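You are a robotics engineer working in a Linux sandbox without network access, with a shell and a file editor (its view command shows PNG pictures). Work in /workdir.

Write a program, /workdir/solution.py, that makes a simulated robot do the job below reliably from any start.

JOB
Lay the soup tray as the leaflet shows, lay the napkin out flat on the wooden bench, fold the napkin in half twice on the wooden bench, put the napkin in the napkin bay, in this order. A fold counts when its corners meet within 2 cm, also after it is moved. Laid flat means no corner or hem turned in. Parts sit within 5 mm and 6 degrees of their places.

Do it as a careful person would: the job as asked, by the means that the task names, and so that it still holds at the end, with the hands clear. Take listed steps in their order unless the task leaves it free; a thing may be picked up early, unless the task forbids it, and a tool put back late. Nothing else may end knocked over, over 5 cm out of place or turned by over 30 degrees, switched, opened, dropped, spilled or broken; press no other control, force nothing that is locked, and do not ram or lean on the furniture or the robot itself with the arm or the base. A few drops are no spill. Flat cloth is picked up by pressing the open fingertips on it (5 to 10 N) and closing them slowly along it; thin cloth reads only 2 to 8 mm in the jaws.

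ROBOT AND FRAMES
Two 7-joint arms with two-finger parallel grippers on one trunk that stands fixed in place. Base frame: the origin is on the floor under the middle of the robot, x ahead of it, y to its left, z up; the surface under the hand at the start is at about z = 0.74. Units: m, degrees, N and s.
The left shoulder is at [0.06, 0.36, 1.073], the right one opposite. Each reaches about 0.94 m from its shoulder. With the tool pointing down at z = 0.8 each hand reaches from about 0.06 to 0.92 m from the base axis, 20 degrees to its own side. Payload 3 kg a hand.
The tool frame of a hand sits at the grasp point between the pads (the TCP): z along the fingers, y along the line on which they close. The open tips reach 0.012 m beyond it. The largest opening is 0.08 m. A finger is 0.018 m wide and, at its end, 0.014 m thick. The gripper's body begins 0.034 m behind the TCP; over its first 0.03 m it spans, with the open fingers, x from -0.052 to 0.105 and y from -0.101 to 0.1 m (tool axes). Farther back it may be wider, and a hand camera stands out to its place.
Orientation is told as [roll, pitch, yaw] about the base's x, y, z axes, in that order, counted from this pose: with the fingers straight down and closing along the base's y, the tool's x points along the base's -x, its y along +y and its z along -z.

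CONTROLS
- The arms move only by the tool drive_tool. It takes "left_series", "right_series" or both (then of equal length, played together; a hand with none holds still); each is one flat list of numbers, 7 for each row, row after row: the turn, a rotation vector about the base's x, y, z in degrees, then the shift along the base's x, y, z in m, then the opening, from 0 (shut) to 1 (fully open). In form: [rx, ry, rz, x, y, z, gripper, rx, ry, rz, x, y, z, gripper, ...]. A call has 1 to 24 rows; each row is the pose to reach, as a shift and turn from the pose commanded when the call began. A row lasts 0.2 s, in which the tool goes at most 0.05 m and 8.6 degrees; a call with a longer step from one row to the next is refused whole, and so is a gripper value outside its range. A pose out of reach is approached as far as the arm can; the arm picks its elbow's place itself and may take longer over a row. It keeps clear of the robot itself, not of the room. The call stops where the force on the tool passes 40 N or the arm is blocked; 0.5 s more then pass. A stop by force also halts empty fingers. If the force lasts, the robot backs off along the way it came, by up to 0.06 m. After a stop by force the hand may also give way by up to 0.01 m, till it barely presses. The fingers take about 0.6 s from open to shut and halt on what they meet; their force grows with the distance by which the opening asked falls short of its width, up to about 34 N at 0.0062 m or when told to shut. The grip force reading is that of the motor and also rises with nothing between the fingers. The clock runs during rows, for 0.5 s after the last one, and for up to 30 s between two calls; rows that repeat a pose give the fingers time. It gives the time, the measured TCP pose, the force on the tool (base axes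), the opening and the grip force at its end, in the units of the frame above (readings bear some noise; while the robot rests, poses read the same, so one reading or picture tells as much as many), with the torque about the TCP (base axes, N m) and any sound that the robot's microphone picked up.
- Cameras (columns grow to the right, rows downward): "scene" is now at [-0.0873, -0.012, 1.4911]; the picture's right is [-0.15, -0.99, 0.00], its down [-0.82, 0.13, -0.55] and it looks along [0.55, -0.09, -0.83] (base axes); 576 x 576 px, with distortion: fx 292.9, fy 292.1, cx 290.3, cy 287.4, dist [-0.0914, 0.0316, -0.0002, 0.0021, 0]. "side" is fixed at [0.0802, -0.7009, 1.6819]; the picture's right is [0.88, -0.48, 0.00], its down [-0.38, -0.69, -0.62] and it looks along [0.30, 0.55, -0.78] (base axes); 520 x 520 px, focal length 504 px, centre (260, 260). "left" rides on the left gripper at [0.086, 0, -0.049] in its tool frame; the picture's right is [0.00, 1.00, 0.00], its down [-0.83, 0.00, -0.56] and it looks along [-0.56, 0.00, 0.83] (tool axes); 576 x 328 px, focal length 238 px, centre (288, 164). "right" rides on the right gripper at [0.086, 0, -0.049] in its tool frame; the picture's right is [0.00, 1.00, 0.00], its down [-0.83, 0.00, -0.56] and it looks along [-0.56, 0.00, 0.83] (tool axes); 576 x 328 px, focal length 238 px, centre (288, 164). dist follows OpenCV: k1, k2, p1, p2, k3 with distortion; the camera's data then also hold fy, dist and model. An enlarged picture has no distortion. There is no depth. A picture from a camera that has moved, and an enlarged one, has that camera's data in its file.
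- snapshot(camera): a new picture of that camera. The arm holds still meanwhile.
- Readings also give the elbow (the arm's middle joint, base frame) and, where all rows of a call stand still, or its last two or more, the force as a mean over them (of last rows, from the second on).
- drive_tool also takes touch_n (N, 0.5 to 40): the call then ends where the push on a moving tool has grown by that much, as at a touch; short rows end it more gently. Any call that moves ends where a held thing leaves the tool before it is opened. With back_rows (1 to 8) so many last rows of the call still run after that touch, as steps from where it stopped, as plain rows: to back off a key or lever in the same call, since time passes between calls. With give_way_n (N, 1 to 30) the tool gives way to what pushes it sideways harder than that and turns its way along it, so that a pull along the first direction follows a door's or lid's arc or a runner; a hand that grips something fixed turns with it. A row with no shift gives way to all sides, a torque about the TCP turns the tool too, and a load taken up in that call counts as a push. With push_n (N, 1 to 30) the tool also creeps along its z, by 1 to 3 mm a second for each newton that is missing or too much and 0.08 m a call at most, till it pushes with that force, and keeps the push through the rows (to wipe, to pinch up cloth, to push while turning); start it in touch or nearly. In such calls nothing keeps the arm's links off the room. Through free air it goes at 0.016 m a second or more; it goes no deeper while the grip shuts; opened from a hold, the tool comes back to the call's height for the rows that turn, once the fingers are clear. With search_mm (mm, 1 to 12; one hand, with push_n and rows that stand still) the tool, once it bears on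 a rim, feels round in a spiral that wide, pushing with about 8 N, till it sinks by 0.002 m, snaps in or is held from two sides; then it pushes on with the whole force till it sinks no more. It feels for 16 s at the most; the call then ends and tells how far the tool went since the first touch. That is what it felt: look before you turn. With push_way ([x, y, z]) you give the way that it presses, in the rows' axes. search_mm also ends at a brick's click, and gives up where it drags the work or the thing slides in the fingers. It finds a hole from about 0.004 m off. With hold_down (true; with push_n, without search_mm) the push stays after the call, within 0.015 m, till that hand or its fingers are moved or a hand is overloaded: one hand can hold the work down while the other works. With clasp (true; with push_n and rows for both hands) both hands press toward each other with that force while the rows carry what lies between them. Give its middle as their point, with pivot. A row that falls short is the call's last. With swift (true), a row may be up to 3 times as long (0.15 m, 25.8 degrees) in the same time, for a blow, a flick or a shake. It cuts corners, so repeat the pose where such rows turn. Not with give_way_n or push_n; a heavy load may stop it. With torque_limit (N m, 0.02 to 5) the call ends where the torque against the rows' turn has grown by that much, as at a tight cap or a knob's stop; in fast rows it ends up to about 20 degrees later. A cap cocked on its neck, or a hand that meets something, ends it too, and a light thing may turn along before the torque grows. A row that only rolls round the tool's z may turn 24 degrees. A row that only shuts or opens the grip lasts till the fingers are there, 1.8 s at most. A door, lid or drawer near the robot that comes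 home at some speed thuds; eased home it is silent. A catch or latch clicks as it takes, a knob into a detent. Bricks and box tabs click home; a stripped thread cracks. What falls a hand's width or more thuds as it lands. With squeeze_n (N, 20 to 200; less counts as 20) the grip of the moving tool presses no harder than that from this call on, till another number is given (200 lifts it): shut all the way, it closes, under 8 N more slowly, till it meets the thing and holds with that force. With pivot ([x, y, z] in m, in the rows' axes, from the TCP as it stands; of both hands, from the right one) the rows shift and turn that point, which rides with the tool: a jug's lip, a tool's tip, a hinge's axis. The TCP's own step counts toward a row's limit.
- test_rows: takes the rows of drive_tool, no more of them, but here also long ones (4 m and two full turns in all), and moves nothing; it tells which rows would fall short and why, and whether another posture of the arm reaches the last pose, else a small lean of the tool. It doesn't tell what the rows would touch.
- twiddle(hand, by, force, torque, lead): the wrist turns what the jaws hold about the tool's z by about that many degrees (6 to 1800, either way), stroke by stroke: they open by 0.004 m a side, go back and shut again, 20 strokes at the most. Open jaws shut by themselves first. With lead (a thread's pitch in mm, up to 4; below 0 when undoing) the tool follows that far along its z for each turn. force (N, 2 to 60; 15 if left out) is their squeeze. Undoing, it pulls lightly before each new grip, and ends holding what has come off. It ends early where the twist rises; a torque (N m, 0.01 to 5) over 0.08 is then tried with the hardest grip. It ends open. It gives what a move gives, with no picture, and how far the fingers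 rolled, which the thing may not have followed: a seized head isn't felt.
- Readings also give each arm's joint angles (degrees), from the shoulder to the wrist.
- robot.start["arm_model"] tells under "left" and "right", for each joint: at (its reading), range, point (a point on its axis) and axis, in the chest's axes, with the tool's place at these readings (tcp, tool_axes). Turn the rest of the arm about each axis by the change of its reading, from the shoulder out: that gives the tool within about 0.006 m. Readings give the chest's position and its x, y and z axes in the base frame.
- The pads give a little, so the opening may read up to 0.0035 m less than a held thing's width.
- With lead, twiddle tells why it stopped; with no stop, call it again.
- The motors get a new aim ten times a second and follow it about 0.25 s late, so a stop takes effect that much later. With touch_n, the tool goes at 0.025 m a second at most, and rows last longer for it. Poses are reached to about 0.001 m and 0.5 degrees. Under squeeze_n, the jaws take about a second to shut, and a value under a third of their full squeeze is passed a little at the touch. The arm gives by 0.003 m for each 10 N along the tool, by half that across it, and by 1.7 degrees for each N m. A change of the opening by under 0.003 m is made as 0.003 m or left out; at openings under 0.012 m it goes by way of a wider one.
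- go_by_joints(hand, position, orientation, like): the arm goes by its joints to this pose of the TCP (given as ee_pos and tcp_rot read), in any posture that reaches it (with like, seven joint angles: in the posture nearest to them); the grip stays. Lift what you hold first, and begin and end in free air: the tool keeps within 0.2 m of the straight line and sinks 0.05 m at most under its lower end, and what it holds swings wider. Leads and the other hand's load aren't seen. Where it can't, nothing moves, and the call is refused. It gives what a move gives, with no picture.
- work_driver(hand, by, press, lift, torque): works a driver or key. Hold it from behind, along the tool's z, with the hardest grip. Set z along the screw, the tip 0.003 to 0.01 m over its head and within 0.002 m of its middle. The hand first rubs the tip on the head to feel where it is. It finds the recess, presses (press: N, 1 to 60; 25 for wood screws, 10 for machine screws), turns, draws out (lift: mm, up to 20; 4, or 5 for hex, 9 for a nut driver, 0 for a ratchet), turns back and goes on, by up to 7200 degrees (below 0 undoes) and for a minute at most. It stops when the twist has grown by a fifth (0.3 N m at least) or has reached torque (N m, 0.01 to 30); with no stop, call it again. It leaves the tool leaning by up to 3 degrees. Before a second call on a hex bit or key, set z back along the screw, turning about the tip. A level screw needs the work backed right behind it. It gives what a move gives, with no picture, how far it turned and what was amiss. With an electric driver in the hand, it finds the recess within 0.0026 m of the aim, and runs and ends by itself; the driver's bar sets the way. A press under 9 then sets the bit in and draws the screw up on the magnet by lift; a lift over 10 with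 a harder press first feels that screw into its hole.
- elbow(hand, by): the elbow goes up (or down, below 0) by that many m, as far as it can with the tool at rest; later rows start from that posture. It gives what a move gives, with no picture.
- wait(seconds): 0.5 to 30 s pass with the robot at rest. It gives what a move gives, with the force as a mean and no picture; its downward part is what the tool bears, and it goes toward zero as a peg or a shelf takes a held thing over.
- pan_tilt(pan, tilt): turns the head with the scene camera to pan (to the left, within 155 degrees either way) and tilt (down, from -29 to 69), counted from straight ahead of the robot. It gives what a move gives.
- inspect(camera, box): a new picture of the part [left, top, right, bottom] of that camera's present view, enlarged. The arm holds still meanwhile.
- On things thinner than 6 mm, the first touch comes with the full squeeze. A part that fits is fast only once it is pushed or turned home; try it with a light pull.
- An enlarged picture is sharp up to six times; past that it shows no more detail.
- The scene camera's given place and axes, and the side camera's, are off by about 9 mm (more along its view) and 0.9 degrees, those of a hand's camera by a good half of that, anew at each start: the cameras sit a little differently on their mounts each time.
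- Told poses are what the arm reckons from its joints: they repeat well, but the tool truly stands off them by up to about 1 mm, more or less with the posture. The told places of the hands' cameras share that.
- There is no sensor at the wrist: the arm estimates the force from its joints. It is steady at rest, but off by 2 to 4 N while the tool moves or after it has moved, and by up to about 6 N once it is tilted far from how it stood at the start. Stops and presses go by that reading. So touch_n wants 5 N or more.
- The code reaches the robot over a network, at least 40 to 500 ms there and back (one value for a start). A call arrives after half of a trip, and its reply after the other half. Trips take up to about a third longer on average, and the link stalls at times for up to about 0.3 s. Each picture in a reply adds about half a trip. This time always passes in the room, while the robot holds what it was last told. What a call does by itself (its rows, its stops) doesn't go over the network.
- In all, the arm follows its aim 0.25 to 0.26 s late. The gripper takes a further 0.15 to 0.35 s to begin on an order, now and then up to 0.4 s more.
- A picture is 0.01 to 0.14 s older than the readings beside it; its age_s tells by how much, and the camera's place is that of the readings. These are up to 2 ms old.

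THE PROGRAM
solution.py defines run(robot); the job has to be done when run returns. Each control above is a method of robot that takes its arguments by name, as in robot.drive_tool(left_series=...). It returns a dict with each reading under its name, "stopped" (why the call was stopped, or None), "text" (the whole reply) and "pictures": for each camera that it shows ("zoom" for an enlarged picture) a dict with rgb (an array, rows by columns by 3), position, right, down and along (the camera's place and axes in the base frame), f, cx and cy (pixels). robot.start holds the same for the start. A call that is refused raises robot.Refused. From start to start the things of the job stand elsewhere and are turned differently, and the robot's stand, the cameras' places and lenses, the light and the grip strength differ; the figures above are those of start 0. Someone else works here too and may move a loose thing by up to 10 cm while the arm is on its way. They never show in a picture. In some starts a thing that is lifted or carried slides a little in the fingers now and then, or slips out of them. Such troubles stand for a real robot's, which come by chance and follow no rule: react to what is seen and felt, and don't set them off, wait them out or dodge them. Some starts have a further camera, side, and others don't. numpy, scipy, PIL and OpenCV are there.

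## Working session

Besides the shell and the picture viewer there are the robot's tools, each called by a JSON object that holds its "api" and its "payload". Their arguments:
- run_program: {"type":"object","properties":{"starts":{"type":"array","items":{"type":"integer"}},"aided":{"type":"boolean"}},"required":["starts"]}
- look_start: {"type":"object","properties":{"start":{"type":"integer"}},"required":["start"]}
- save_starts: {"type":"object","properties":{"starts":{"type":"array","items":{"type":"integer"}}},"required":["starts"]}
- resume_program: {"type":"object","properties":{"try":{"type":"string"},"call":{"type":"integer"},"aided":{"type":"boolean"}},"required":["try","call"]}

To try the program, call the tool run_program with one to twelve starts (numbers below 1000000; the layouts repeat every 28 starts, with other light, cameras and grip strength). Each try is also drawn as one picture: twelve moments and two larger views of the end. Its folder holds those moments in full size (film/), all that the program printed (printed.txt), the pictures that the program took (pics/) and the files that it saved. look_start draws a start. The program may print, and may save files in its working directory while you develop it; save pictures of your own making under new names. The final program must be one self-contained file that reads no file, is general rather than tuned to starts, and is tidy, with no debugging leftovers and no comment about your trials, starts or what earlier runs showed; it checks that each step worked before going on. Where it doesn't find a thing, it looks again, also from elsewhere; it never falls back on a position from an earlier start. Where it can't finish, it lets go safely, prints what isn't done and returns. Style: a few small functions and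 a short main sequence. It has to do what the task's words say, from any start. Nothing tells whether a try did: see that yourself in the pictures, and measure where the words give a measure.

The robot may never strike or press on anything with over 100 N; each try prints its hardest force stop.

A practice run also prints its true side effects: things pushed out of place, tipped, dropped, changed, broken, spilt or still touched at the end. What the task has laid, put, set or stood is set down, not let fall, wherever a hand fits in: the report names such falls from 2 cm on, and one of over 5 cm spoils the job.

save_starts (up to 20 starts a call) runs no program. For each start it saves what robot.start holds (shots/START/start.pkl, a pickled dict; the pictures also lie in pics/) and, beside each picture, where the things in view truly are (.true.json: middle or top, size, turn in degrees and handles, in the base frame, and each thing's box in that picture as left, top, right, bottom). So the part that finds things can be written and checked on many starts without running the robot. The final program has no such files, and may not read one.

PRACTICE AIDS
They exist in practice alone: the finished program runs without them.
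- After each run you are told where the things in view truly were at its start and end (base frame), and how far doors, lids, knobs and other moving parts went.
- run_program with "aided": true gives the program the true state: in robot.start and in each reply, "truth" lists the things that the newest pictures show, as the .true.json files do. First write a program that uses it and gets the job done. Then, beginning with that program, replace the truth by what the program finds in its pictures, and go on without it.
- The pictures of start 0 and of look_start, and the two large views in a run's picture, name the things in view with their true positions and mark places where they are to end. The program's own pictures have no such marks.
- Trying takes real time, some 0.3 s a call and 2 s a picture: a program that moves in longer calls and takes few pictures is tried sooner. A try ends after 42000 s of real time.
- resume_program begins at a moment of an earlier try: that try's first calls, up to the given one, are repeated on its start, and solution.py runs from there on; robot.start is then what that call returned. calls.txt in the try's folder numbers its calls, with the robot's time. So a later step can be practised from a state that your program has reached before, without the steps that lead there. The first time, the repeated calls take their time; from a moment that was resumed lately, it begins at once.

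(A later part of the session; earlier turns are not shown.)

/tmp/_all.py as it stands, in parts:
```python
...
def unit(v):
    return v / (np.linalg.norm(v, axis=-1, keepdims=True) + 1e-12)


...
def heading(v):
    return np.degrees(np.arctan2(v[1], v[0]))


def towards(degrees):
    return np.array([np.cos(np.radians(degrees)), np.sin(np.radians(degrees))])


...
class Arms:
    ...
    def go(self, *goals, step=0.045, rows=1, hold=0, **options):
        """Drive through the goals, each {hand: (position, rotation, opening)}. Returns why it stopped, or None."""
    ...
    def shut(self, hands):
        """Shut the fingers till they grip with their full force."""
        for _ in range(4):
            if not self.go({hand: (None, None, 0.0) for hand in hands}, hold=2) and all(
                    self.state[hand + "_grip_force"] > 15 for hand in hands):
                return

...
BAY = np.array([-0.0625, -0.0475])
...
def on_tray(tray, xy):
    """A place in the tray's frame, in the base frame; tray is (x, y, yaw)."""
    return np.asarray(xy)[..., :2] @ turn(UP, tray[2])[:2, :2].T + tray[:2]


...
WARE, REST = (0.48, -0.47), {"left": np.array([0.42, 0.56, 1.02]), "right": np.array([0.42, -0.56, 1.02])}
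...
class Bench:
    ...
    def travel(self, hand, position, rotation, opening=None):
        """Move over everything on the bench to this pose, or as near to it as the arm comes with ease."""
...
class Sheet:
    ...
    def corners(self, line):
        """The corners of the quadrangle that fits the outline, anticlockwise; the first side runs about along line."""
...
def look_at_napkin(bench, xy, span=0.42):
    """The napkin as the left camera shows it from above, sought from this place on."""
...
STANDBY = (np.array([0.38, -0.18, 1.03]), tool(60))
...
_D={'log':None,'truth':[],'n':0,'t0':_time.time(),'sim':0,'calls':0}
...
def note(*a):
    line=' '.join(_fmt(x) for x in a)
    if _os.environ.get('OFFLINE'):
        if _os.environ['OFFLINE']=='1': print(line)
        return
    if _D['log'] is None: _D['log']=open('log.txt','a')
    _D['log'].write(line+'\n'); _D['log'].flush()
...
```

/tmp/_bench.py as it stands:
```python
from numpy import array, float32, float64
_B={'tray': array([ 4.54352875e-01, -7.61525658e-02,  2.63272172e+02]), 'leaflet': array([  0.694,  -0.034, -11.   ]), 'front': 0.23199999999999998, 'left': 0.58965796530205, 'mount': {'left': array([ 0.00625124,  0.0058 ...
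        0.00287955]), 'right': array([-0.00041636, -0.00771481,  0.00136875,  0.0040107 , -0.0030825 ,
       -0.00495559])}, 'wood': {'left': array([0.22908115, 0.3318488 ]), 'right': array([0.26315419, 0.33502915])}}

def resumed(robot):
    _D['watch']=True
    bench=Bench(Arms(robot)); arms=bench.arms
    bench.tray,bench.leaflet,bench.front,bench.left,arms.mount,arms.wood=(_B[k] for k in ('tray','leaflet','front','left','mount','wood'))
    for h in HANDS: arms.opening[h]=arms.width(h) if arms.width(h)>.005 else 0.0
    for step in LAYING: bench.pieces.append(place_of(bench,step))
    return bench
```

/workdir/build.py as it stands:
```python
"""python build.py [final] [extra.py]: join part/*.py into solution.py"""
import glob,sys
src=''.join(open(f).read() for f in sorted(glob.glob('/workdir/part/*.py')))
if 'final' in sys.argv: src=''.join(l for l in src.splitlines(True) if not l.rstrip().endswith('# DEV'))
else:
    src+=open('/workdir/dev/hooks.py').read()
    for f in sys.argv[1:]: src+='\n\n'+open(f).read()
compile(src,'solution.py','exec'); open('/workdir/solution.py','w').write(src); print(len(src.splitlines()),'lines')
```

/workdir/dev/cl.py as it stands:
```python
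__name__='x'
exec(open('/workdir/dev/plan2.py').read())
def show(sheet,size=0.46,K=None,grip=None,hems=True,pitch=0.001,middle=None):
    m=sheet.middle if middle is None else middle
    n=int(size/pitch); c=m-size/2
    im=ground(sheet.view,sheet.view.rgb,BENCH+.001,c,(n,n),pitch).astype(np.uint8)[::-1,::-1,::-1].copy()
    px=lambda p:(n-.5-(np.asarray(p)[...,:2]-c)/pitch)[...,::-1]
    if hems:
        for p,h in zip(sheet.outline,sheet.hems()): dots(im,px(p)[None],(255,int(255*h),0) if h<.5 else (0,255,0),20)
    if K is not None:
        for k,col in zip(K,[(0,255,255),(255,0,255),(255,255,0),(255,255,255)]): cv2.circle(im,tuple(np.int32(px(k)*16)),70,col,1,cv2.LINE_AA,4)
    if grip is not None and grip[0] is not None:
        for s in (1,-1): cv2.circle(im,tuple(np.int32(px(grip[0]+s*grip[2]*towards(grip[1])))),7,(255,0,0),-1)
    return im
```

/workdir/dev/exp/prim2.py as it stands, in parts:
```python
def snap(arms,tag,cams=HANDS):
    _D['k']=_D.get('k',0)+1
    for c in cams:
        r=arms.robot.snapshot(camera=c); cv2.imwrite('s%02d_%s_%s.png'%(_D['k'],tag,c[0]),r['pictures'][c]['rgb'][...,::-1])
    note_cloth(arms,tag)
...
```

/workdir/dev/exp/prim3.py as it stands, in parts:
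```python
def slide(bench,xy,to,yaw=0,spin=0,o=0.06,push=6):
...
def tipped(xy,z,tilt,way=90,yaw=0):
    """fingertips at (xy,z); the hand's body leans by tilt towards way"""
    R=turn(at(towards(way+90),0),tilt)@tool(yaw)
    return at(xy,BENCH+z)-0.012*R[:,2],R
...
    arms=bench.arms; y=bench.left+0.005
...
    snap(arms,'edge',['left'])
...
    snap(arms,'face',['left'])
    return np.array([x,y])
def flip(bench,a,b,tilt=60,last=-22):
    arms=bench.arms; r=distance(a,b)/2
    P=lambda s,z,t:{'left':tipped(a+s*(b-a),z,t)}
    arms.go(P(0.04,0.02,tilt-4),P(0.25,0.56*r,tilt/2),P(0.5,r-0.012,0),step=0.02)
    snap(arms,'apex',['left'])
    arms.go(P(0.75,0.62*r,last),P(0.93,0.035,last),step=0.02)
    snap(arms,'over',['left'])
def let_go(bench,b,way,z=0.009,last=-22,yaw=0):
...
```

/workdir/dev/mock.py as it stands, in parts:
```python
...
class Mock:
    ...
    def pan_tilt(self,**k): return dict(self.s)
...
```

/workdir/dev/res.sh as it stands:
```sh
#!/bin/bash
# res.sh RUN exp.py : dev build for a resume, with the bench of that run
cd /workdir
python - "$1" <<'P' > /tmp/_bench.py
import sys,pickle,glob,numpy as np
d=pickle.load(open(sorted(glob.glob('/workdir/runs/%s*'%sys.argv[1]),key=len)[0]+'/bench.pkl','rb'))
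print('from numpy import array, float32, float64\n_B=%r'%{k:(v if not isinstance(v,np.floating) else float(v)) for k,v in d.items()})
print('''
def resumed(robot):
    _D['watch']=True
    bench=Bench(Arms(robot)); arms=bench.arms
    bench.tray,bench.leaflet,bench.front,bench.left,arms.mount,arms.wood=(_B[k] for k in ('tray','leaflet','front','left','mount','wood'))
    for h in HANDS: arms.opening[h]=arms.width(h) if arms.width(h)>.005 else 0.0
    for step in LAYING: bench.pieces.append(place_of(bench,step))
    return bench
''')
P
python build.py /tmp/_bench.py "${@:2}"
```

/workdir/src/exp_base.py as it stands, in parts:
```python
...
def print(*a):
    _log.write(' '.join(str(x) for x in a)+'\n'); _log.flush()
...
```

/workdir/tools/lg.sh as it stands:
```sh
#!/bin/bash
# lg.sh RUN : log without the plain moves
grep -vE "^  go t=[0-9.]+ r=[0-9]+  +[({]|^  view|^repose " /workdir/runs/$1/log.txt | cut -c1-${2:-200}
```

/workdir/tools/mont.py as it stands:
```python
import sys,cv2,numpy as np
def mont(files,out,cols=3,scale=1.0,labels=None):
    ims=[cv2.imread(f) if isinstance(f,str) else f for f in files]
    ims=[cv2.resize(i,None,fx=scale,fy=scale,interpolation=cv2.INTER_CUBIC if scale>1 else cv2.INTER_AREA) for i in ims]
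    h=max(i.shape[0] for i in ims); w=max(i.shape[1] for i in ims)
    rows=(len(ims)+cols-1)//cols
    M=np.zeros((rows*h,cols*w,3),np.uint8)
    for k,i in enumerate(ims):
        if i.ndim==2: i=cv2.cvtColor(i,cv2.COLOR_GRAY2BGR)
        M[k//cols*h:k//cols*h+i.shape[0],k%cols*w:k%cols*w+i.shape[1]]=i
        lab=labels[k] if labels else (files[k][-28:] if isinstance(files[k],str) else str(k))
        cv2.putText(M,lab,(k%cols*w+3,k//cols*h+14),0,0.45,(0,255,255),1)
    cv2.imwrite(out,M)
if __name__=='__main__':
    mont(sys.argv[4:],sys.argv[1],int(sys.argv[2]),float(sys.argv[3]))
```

View /workdir/view/a.png

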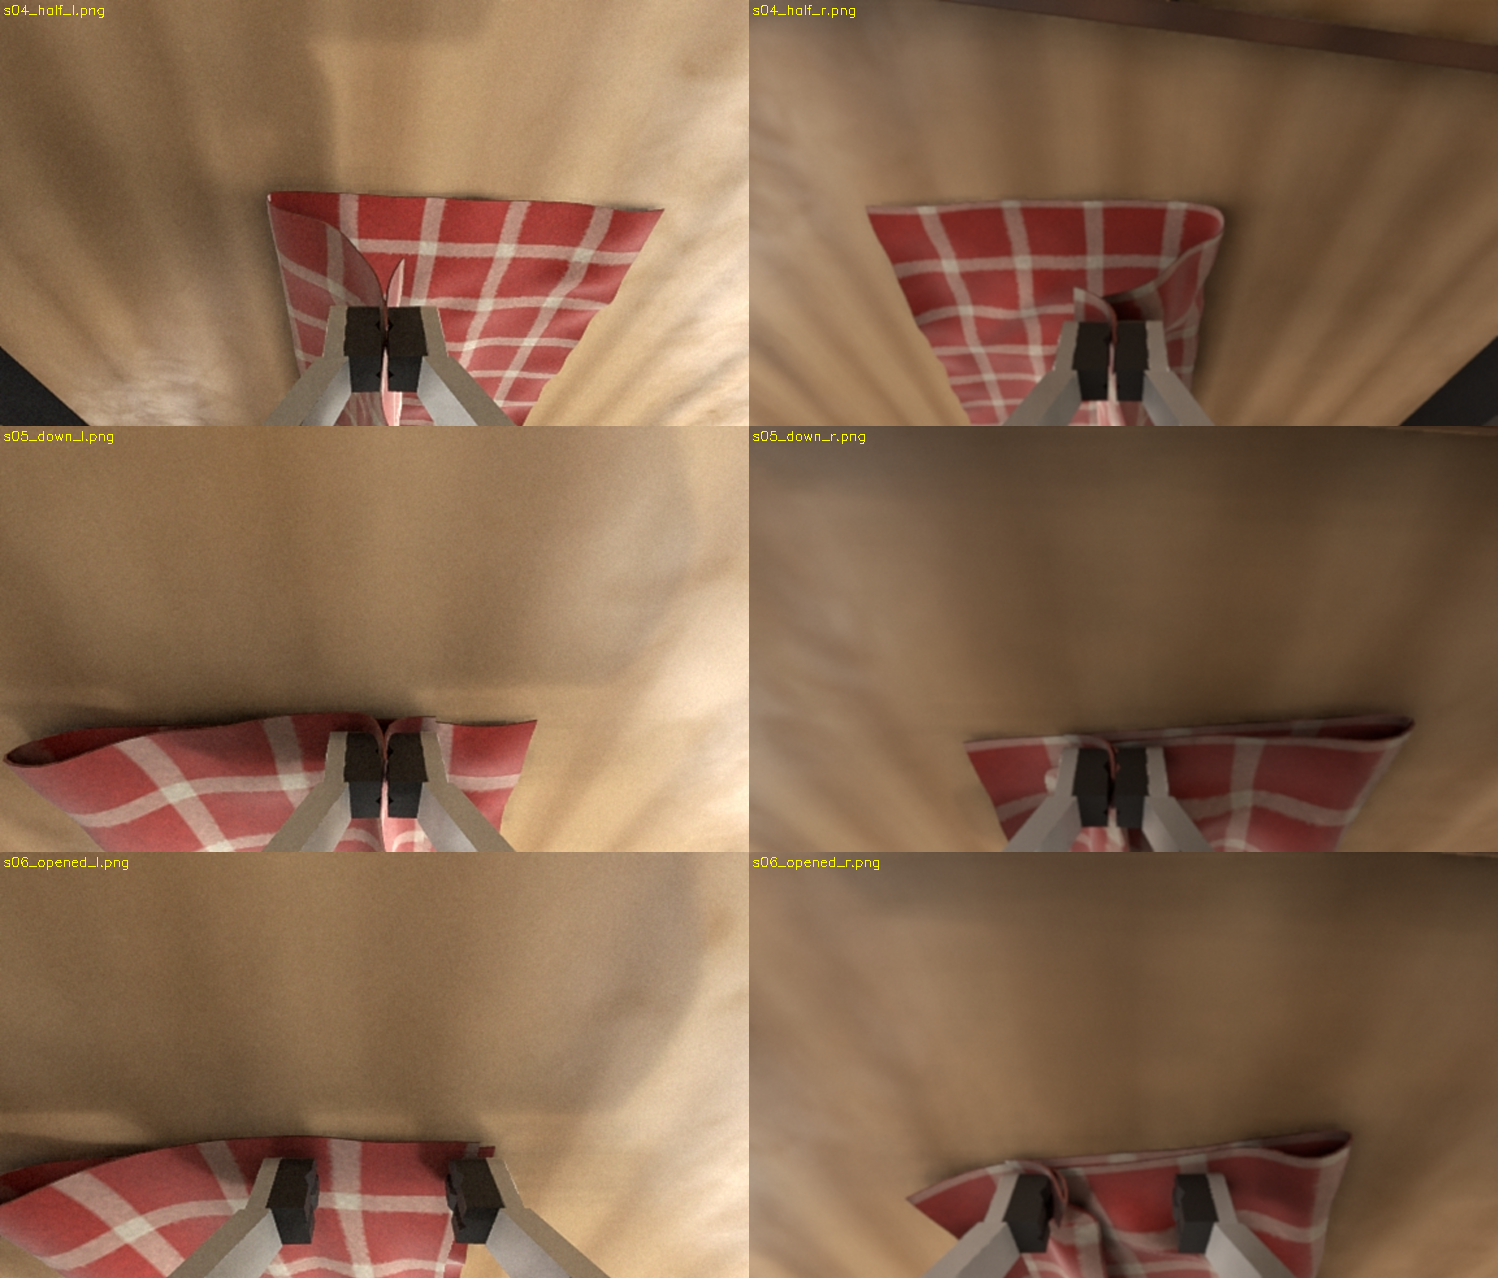

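```bash
cd /workdir
python - <<'E'
import re
p='/workdir/dev/exp/prim3.py'; s=open(p).read()
a=s.index('def face_grip'); b=s.index('def flip')
s=s[:a]+'''def face_grip(bench,x,tilt=60):
    arms=bench.arms; y=bench.left+0.005
    def jaws(out,z,o):
        t=np.radians(tilt)
        return {'left':(*tipped((x,y+out-o/2*np.cos(t)),z+o/2*np.sin(t),tilt),o)}
    bench.travel('left',*tipped((x,y+0.06),0.10,tilt),0.07)
    arms.go(jaws(0.06,-0.034,0.07),jaws(0,-0.034,0.07),step=0.03,hold=1)
    snap(arms,'edge',['left'])
    arms.go(jaws(0,-0.002,0.04),jaws(0,0.0,0.008),rows=4); arms.shut(['left'])
    snap(arms,'face',['left'])
    return np.array([x,y])
'''+s[b:]
s=s.replace("def flip(bench,a,b,tilt=50","def flip(bench,a,b,tilt=60")
open(p,'w').write(s)
E
cat > dev/exp/e58.py <<'E'
def run(robot):
    bench=resumed(robot); arms=bench.arms
    snap(arms,'begin',[])
    K=_D['K'][:,:2].copy(); order=np.argsort(-K[:,1]); A,B=K[order[:2]].mean(0),K[order[2:]].mean(0)
    B[0]=K[order[2:],0].max()-0.006; A[1]+=0.004
    a=face_grip(bench,A[0]-0.065)
    u=unit(A-B); b=a-u*(2*(a-(A+B)/2)@u)
    flip(bench,a,b)
    let_go(bench,b,heading(b-a))
    sheet=look_at_napkin(bench,b+0.06*u,0.26)
E
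dev/res.sh 047_start6 dev/exp/prim2.py dev/exp/prim3.py dev/exp/e58.py
```

```text
1739 lines
```

{"api": "resume_program", "payload": {"try": "057_start6", "call": 108, "aided": true}}

```text
start 6: the program ran to its end; ended at 212 s after 27 calls; force stops 0; side effects: none; picture: runs/058_start6/film.png
truly, at the start (base frame, m): soup tray middle [0.454, -0.077, 0.751], turned -97.0 degrees; straw bowl stand middle [0.269, -0.413, 0.762], turned -96.0 degrees; clay soup bowl middle [0.304, -0.546, 0.781], turned -171.0 degrees; soup bowl lid middle [0.432, -0.456, 0.771], turned -88.0 degrees; sauce dish middle [0.563, -0.413, 0.767], turned -88.0 degrees; sauce dish middle [0.541, -0.547, 0.767], turned -50.0 degrees; sauce dish middle [0.429, -0.552, 0.767], turned -81.0 degrees; cork coaster middle [0.42, -0.352, 0.757], turned -88.0 degrees; red clay tumbler middle [0.504, -0.349, 0.786], turned -88.0 degrees; salt shaker middle [0.664, -0.412, 0.769], turned 148.0 degrees; napkin middle [0.834, 0.411, 0.758], its own corners [[0.805, 0.379, 0.741], [0.777, 0.456, 0.78], [0.783, 0.482, 0.741], [0.909, 0.354, 0.741]], 26% lying open; wooden bench top [0.63, -0.1, 0.74], turned -90.0 degrees; napkin bay top [0.414, -0.01, 0.746], turned -97.0 degrees; tray leaflet middle [0.785, -0.052, 0.873], turned -101.0 degrees; table ware board middle [0.429, -0.438, 0.745], turned -88.0 degrees
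truly, at the end (base frame, m): soup tray middle [0.454, -0.077, 0.751], turned -97.0 degrees; straw bowl stand middle [0.269, -0.413, 0.762], turned -96.0 degrees; clay soup bowl middle [0.304, -0.546, 0.781], turned -171.0 degrees; soup bowl lid middle [0.432, -0.456, 0.771], turned -88.0 degrees; sauce dish middle [0.563, -0.413, 0.767], turned -88.0 degrees; sauce dish middle [0.541, -0.547, 0.767], turned -50.0 degrees; sauce dish middle [0.429, -0.552, 0.767], turned -81.0 degrees; cork coaster middle [0.42, -0.352, 0.757], turned -88.0 degrees; red clay tumbler middle [0.504, -0.349, 0.786], turned -88.0 degrees; salt shaker middle [0.664, -0.412, 0.769], turned 148.0 degrees; napkin middle [0.545, 0.362, 0.746], its own corners [[0.599, 0.283, 0.742], [0.618, 0.293, 0.741], [0.614, 0.296, 0.751], [0.61, 0.289, 0.744]], 25% lying open; wooden bench top [0.63, -0.1, 0.74], turned -90.0 degrees; napkin bay top [0.414, -0.01, 0.746], turned -97.0 degrees; table ware board middle [0.429, -0.438, 0.745], turned -88.0 degrees
```

```bash
cd /workdir; tools/lg.sh 058_start6 200; python dev/sheets.py 330 058_start6 >/dev/null; cp view/a.png view/b.png; cd runs/058_start6; python ../../tools/mont.py ../../view/a.png 3 0.9 s0*_l.png ../../view/b.png; cat calls.txt | tail -28 | cut -c1-60 | tr '\n' ';'
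```

```text
  begin (0.0801 0.0403) NAP open 0.47 top 0.761 d [24, 293, 9, 299, 300, 292] K [[594, 312, 743], [617, 318, 747], [618, 610, 725], [618, 610, 734]]
  edge (0.07 0.0403) NAP open 0.47 top 0.761 d [24, 293, 9, 299, 300, 292] K [[594, 312, 743], [617, 318, 747], [618, 610, 725], [618, 610, 734]]
  face (0.0022 0.0403) NAP open 0.48 top 0.761 d [23, 297, 7, 299, 304, 292] K [[595, 312, 743], [617, 318, 747], [615, 615, 738], [617, 610, 742]]
  apex (0.0022 0.0403) NAP open 0.30 top 0.878 d [23, 211, 10, 213, 218, 205] K [[595, 312, 743], [617, 318, 747], [608, 488, 871], [612, 479, 874]]
  over (0.0022 0.0403) NAP open 0.24 top 0.795 d [26, 61, 56, 17, 72, 27] K [[593, 310, 743], [617, 318, 747], [611, 357, 794], [591, 323, 754]]
  low (0.0026 0.0403) NAP open 0.25 top 0.778 d [23, 37, 28, 9, 32, 17] K [[599, 310, 753], [618, 316, 741], [608, 334, 772], [607, 313, 753]]
  open (0.0163 0.0403) NAP open 0.25 top 0.775 d [22, 14, 12, 12, 22, 12] K [[599, 299, 744], [618, 310, 741], [613, 313, 754], [608, 306, 746]]
  gone (0.0163 0.0403) NAP open 0.25 top 0.769 d [21, 11, 11, 13, 22, 9] K [[599, 283, 742], [618, 293, 741], [614, 296, 751], [610, 289, 744]]
 sheet v1 share 0.263 whole 1 [0.5374 0.3622] NAP open 0.25 top 0.769 d [21, 11, 11, 13, 22, 9] K [[599, 283, 742], [618, 293, 741], [614, 296, 751], [610, 289, 744]]
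108 185.3 s snapshot;109 185.5 s snapshot;110 189.8 s drive_tool;111 192.5 s drive_tool;112 192.6 s snapshot;113 192.7 s snapshot;114 194.9 s drive_tool;115 197.0 s drive_tool;116 197.1 s snapshot;117 197.2 s snapshot;118 200.0 s drive_tool;119 200.1 s snapshot;120 200.2 s snapshot;121 202.5 s drive_tool;122 202.5 s snapshot;123 202.7 s snapshot;124 204.1 s drive_tool;125 204.2 s snapshot;126 204.3 s snapshot;127 205.9 s drive_tool;128 206.0 s snapshot;129 206.1 s snapshot;130 207.6 s drive_tool;131 208.5 s drive_tool;132 208.6 s snapshot;133 208.7 s snapshot;134 211.5 s drive_tool;135 211.6 s snapshot;
```

View /workdir/view/a.png

```text
read_image /workdir/view/a.png failed: ret.returncode=1, ret.stderr=b'convert: the picture is 4455x891 pixels; each side may be at most 4096\n'
```

```bash
cd /workdir; python -c "
import cv2
im=cv2.imread('view/b.png')[:330,:330]; cv2.imwrite('view/b.png',cv2.copyMakeBorder(im[:328],0,0,0,246,0))"; cd runs/058_start6; python ../../tools/mont.py ../../view/a.png 3 0.9 s0*_l.png ../../view/b.png
```

```text
(no output)
```

View /workdir/view/a.png

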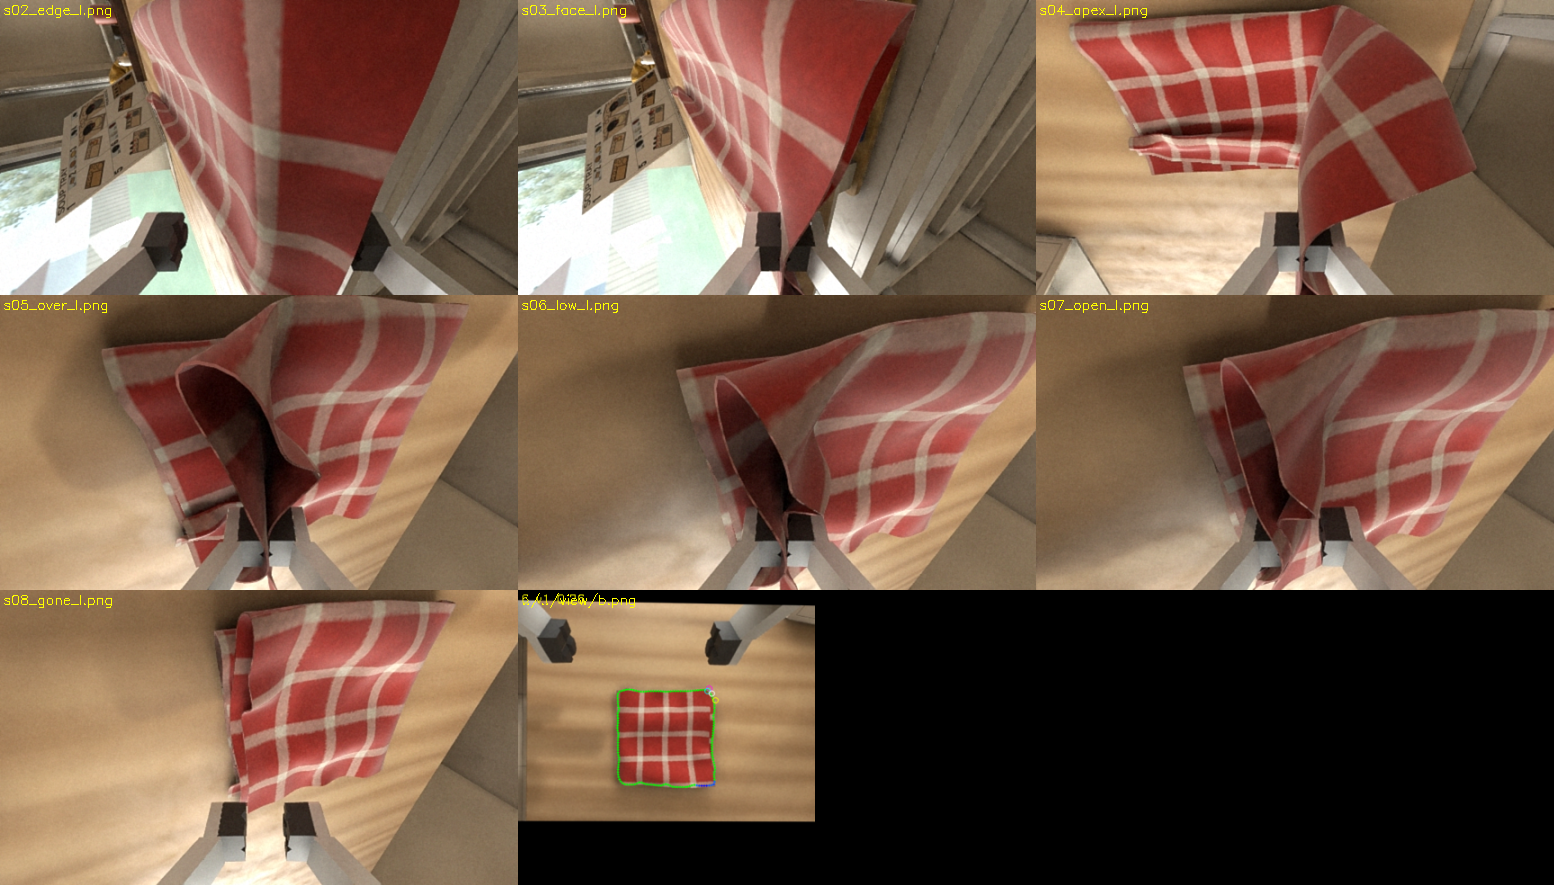

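```bash
cd /workdir
cat > dev/exp/e59.py <<'E'
def run(robot):
    bench=resumed(robot); arms=bench.arms
    sheet=look_at_napkin(bench,(0.54,0.36),0.26)
    C=sheet.corners(90); note('C',C)   # 0 far right, 1 far left, 2 near left, 3 near right
    line=heading(C[1]-C[0]); P=(C[0]+C[1])/2+0.062*towards(line+90)
    slide(bench,P,np.array([0.52,bench.left+0.026-0.062]),line-90-45,180-line,o=0.05)
    sheet=look_at_napkin(bench,(0.52,bench.left-0.05),0.26)
    K=_D['K'][:,:2].mean(0); x=K[0]-0.058; C=sheet.corners(90); note('C',C)
    a=face_grip(bench,x)
    side=a[0]-C[:,0].mean(); L=a[1]-(C[0,1]+C[3,1])/2; note('side',side,'L',L)
    arms.go({'left':tipped(a+[0,-0.005],0.03,50)},{'left':tipped(a+[0,-0.08],0.12,15)},{'left':tipped(a+[0,-0.12],0.22,0)},step=0.025,hold=2)
    snap(arms,'hang',['left'])
    way=bench.tray[2]-180; w=towards(way); bay=on_tray(bench.tray,BAY); b=bay+(L-0.076)*w+side*towards(way-90)
    robot.pan_tilt(pan=5,tilt=58)
    T=lambda d,z,t:{'left':tipped(b+d*w,z+0.006,t,way,way-90)}
    arms.go(T(-L+0.005,0.22,0),T(-L+0.005,L+0.02,0),step=0.035,hold=3)
    snap(arms,'above',['left'])
    arms.go(T(-L+0.012,L-0.005,0),T(-L/2+0.01,L/2+0.005,15),T(-0.01,0.03,22),T(0,0.016,22),step=0.015,hold=1)
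    snap(arms,'low',['left'])
    arms.go({'left':(*T(0.004,0.017,22)['left'],0.016)},rows=3,hold=2)
    snap(arms,'open',['left'])
    arms.go(T(0.04,0.021,22),step=0.012); arms.go(T(0.045,0.08,22),rows=2)
    snap(arms,'gone',['left'])
    note('bay',bay)
    sheet=look_at_napkin(bench,bay,0.26)
E
dev/res.sh 047_start6 dev/exp/prim2.py dev/exp/prim3.py dev/exp/e59.py
```

```text
1754 lines
```

{"api": "resume_program", "payload": {"try": "058_start6", "call": 135, "aided": true}}

```text
start 6: the program ran to its end; ended at 261 s after 41 calls; force stops 1, the hardest at 44 N; side effects: none; picture: runs/059_start6/film.png
truly, at the start (base frame, m): soup tray middle [0.454, -0.077, 0.751], turned -97.0 degrees; straw bowl stand middle [0.269, -0.413, 0.762], turned -96.0 degrees; clay soup bowl middle [0.304, -0.546, 0.781], turned -171.0 degrees; soup bowl lid middle [0.432, -0.456, 0.771], turned -88.0 degrees; sauce dish middle [0.563, -0.413, 0.767], turned -88.0 degrees; sauce dish middle [0.541, -0.547, 0.767], turned -50.0 degrees; sauce dish middle [0.429, -0.552, 0.767], turned -81.0 degrees; cork coaster middle [0.42, -0.352, 0.757], turned -88.0 degrees; red clay tumbler middle [0.504, -0.349, 0.786], turned -88.0 degrees; salt shaker middle [0.664, -0.412, 0.769], turned 148.0 degrees; napkin middle [0.834, 0.411, 0.758], its own corners [[0.805, 0.379, 0.741], [0.777, 0.456, 0.78], [0.783, 0.482, 0.741], [0.909, 0.354, 0.741]], 26% lying open; wooden bench top [0.63, -0.1, 0.74], turned -90.0 degrees; napkin bay top [0.414, -0.01, 0.746], turned -97.0 degrees; tray leaflet middle [0.785, -0.052, 0.873], turned -101.0 degrees; table ware board middle [0.429, -0.438, 0.745], turned -88.0 degrees
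truly, at the end (base frame, m): soup tray middle [0.455, -0.061, 0.751], turned -97.0 degrees; straw bowl stand middle [0.269, -0.413, 0.762], turned -96.0 degrees; clay soup bowl middle [0.304, -0.546, 0.781], turned -171.0 degrees; soup bowl lid middle [0.432, -0.456, 0.771], turned -88.0 degrees; sauce dish middle [0.563, -0.413, 0.767], turned -88.0 degrees; sauce dish middle [0.541, -0.547, 0.767], turned -50.0 degrees; sauce dish middle [0.429, -0.552, 0.767], turned -81.0 degrees; cork coaster middle [0.42, -0.352, 0.757], turned -88.0 degrees; red clay tumbler middle [0.504, -0.349, 0.786], turned -88.0 degrees; salt shaker middle [0.664, -0.412, 0.769], turned 148.0 degrees; napkin middle [0.421, 0.023, 0.754], its own corners [[0.508, 0.073, 0.747], [0.498, 0.09, 0.747], [0.498, 0.082, 0.752], [0.505, 0.077, 0.747]], 25% lying open; wooden bench top [0.63, -0.1, 0.74], turned -90.0 degrees; napkin bay top [0.416, 0.007, 0.746], turned -97.0 degrees; tray leaflet middle [0.785, -0.052, 0.873], turned -101.0 degrees; table ware board middle [0.429, -0.438, 0.745], turned -88.0 degrees
```

```bash
cd /workdir; tools/lg.sh 059_start6 250; python dev/sheets.py 328 059_start6 >/dev/null; python -c "
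import cv2,numpy as np
im=cv2.imread('view/a.png'); cv2.imwrite('view/b.png',im[:328,:576]); cv2.imwrite('view/c.png',im[:328,576:1152])"; cd runs/059_start6; python ../../tools/mont.py ../../view/a.png 3 0.9 s*_l.png ../../view/b.png ../../view/c.png; tail -22 log.txt | grep "go t" | cut -c1-200
```

```text
 sheet v1 share 0.261 whole 1 [0.5384 0.3633] NAP open 0.25 top 0.769 d [21, 11, 11, 13, 22, 9] K [[599, 283, 742], [618, 293, 741], [614, 296, 751], [610, 289, 744]]
C [0.6151 0.287 0.6121 0.4412 0.4656 0.4405 0.4596 0.2878]
  slide0 (0.0495 0.0403) NAP open 0.25 top 0.770 d [23, 11, 9, 13, 20, 11] K [[598, 283, 744], [618, 293, 741], [613, 295, 751], [609, 289, 745]]
  slide1 (0.0495 0.0403) NAP open 0.25 top 0.771 d [25, 16, 13, 13, 20, 12] K [[605, 597, 746], [595, 616, 733], [592, 612, 748], [599, 606, 739]]
 sheet v2 share 0.250 whole 1 [0.5233 0.5436] NAP open 0.26 top 0.769 d [24, 14, 12, 11, 20, 13] K [[605, 599, 744], [595, 616, 730], [592, 614, 744], [600, 607, 738]]
C [0.5954 0.4668 0.6012 0.6131 0.4479 0.6154 0.4429 0.4704]
  edge (0.0695 0.0403) NAP open 0.26 top 0.769 d [24, 14, 12, 11, 20, 13] K [[605, 599, 744], [595, 616, 730], [592, 614, 744], [600, 607, 738]]
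  face (0.0037 0.0403) NAP open 0.25 top 0.767 d [22, 18, 13, 15, 25, 9] K [[605, 602, 747], [594, 621, 746], [591, 615, 763], [597, 614, 751]]
side 0.01814 L 0.1261
  hang (0.0033 0.0403) NAP open 0.07 top 0.986 d [24, 15, 16, 16, 29, 9] K [[605, 477, 965], [593, 480, 986], [589, 466, 986], [598, 477, 979]]
  go t=249.4 r=328 stopped in row 19 (left hand): the force on the tool passed its limit at 44 N (the readings are from after the stop) (hand on the other arm); the commanded pose is now the measured one  (l [0.4344 -0.0657 0.9724] [-5 1 -4.9] err 70
  above (0.0033 0.0403) NAP open 0.08 top 0.988 d [23, 17, 18, 16, 30, 8] K [[500, -63, 966], [489, -60, 986], [484, -76, 988], [493, -63, 980]]
  low (0.0033 0.0403) NAP open 0.22 top 0.789 d [17, 19, 16, 14, 29, 7] K [[502, 53, 764], [493, 60, 777], [490, 46, 789], [496, 54, 777]]
  open (0.0163 0.0403) NAP open 0.24 top 0.784 d [17, 13, 16, 8, 22, 9] K [[503, 56, 761], [494, 66, 772], [493, 57, 781], [499, 60, 767]]
  gone (0.0163 0.0403) NAP open 0.25 top 0.778 d [20, 9, 10, 5, 14, 15] K [[508, 73, 747], [498, 90, 747], [498, 82, 752], [505, 77, 747]]
bay [0.4145 -0.0085]
 sheet v3 share 0.264 whole 1 [0.4177 0.0233] NAP open 0.25 top 0.778 d [20, 9, 10, 5, 14, 15] K [[508, 73, 747], [498, 90, 747], [498, 82, 752], [505, 77, 747]]
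  go t=233.9 r=215   (l [0.5406 0.6655 0.8462] [-59.8 -0.1 -0.4] err 0.8 [-3.7 -1.5 -1.1] 0.0695 0.1)
  go t=235.9 r=218   (l [0.5392 0.5874 0.742] [-60 0.3 0] err 0.9 [-3.1 -1.9 -0.8] 0.0695 0.1)
  go t=238.4 r=234   (l [0.5399 0.6031 0.7494] [-60.3 0.1 -0.1] err 0.1 [-2.6 -1.4 -0.9] 0.0073 0.3)
  go t=239.9 r=246   (l [0.5406 0.6024 0.751] [-60.6 0 -0.1] err 1.9 [-3.6 -2.1 4.2] 0.0037 21.3)
  go t=243.6 r=278   (l [0.5395 0.4756 0.9697] [0.2 -0.4 0.1] err 2.5 [1.2 -0.3 -2.3] 0.0033 20.1)
  go t=249.4 r=328 stopped in row 19 (left hand): the force on the tool passed its limit at 44 N (the readings are from after the stop) (hand on the other arm); the commanded pose is now the measured 
  go t=254.2 r=370   (l [0.4391 0.0452 0.7737] [-21.4 -0.1 -6.7] err 1.8 [-2.6 -0.8 -0.1] 0.0033 20.3)
  go t=256.1 r=384   (l [0.4398 0.0478 0.7733] [-22.2 -0.4 -6.7] err 1 [-2.4 0.2 -0.2] 0.0163 0)
  go t=257.5 r=398   (l [0.4428 0.0821 0.779] [-21.9 0 -6.9] err 1.7 [-2.3 -4.6 1.4] 0.0154 0.1)
  go t=258.5 r=405   (l [0.4453 0.0894 0.8362] [-21.7 0.1 -6.7] err 1.9 [-1.2 0.1 -1.8] 0.0163 0.1)
  go t=261.0 r=411   (l [0.4833 -0.0089 0.9108] [0 34 0.1] err 1.2 [-0.8 1.1 -0.4] 0.0801 0)
```

View /workdir/view/a.png

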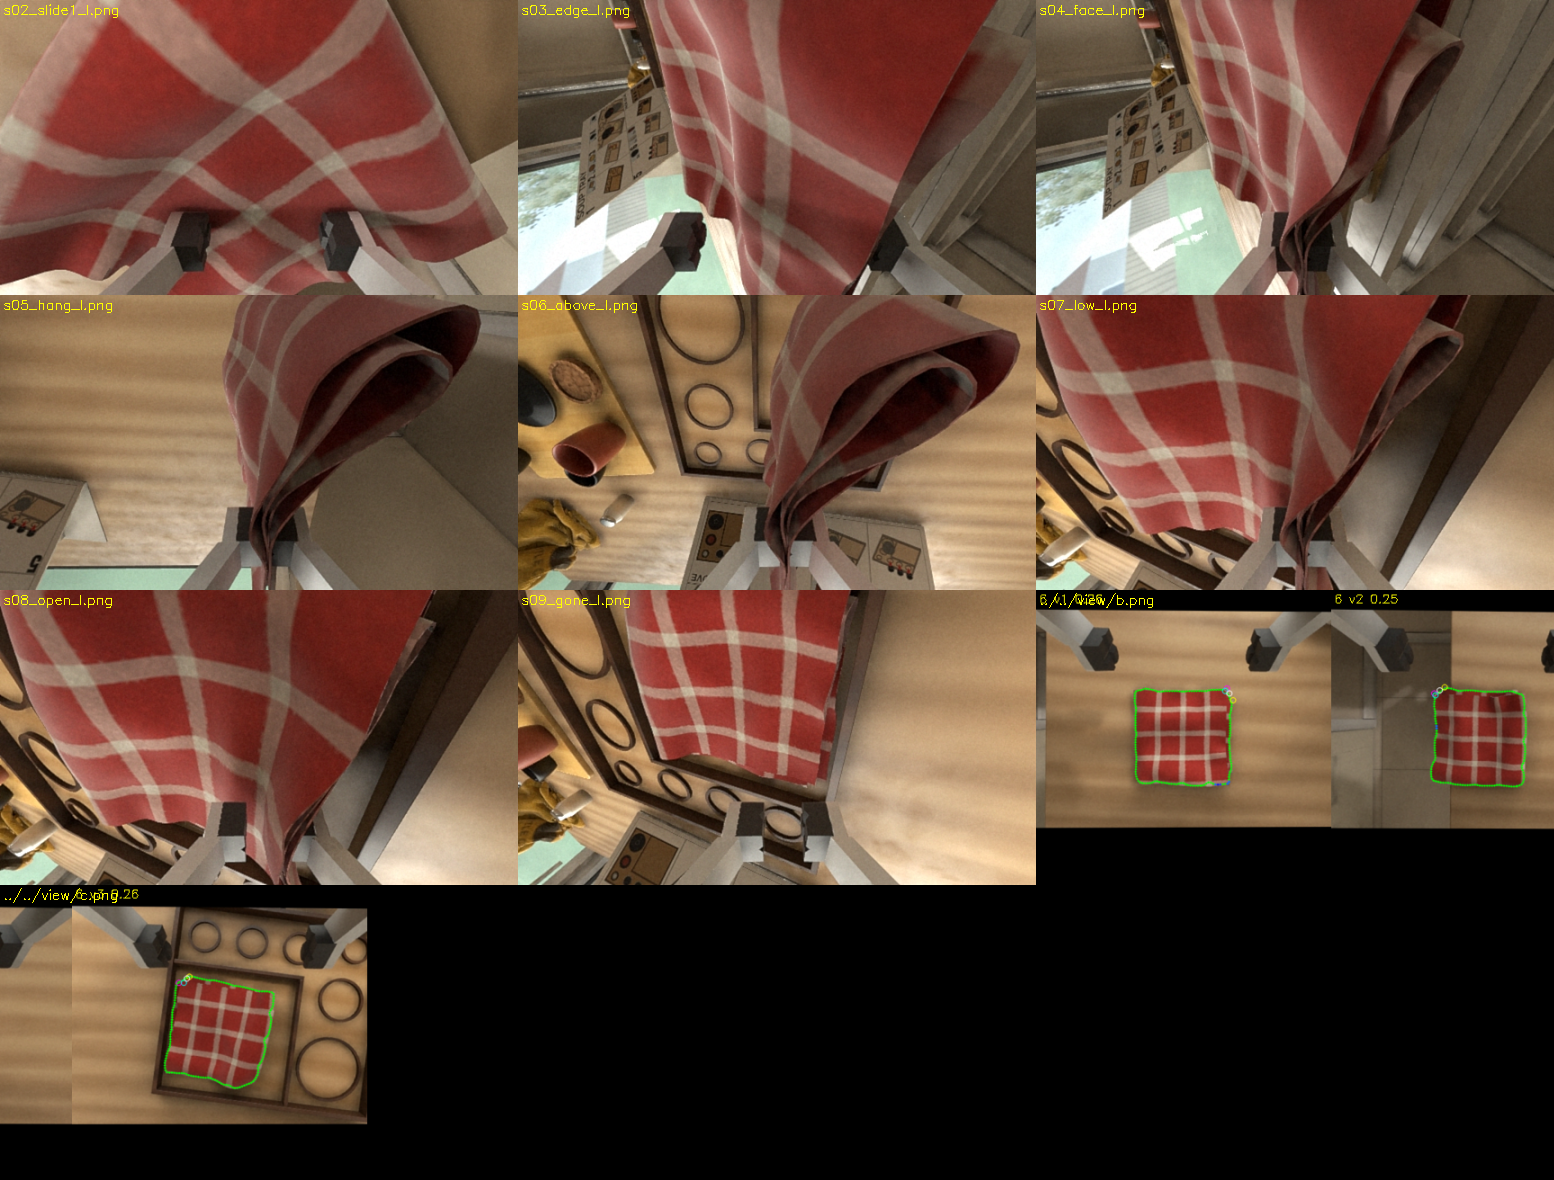

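```bash
cd /workdir
cat dev/sheets.py; python dev/sheets.py 230 047_start0 047_start1 047_start3 047_start5 047_start6 047_start11; python -c "
import cv2; print(cv2.imread('/workdir/view/a.png').shape)"
```

```text
"""sheets.py scale run... : every top view of the napkin with the grip chosen"""
exec(open('/workdir/dev/cl.py').read())
import re,ast
def sheets(run):
    out=[]
    for line in open(rundir(run)+'/log.txt'):
        m=re.match(r' sheet v(\d+) share (\S+) whole (\d) \[(\S+) (\S+)\] (.*)',line)
        if m:
            K=np.array(ast.literal_eval(m[6].split(' K ')[1]))/1000 if ' K ' in m[6] else None
            out.append(dict(n=int(m[1]),share=float(m[2]),mid=np.array([float(m[4]),float(m[5])]),K=K,grip=None,txt=''))
        m=re.match(r'(grip|fold \d) \(\[(\S+) (\S+)\] (\S+) (\S+)\) (.*)',line)
        if m: out[-1]['grip']=(np.array([float(m[2]),float(m[3])]),float(m[4]),float(m[5])); out[-1]['txt']=m[6][:10]
    return out
if len(sys.argv)>2:
    ims=[];labs=[]
    for run in sys.argv[2:]:
        for d in sheets(run):
            if d['share']<0.06: continue
            sh=Sheet(getview(run,d['n']),d['mid'],BENCH+.001)
            ims.append(cv2.resize(show(sh,0.48,d['K'],d['grip']),(int(sys.argv[1]),)*2,interpolation=cv2.INTER_AREA)); labs.append('%s v%d %.2f %s'%(run.split('start')[1],d['n'],d['share'],d['txt']))
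    mont(ims,'/workdir/view/a.png',max(1,1800//int(sys.argv[1])),1,labs)
(2760, 1610, 3)
```

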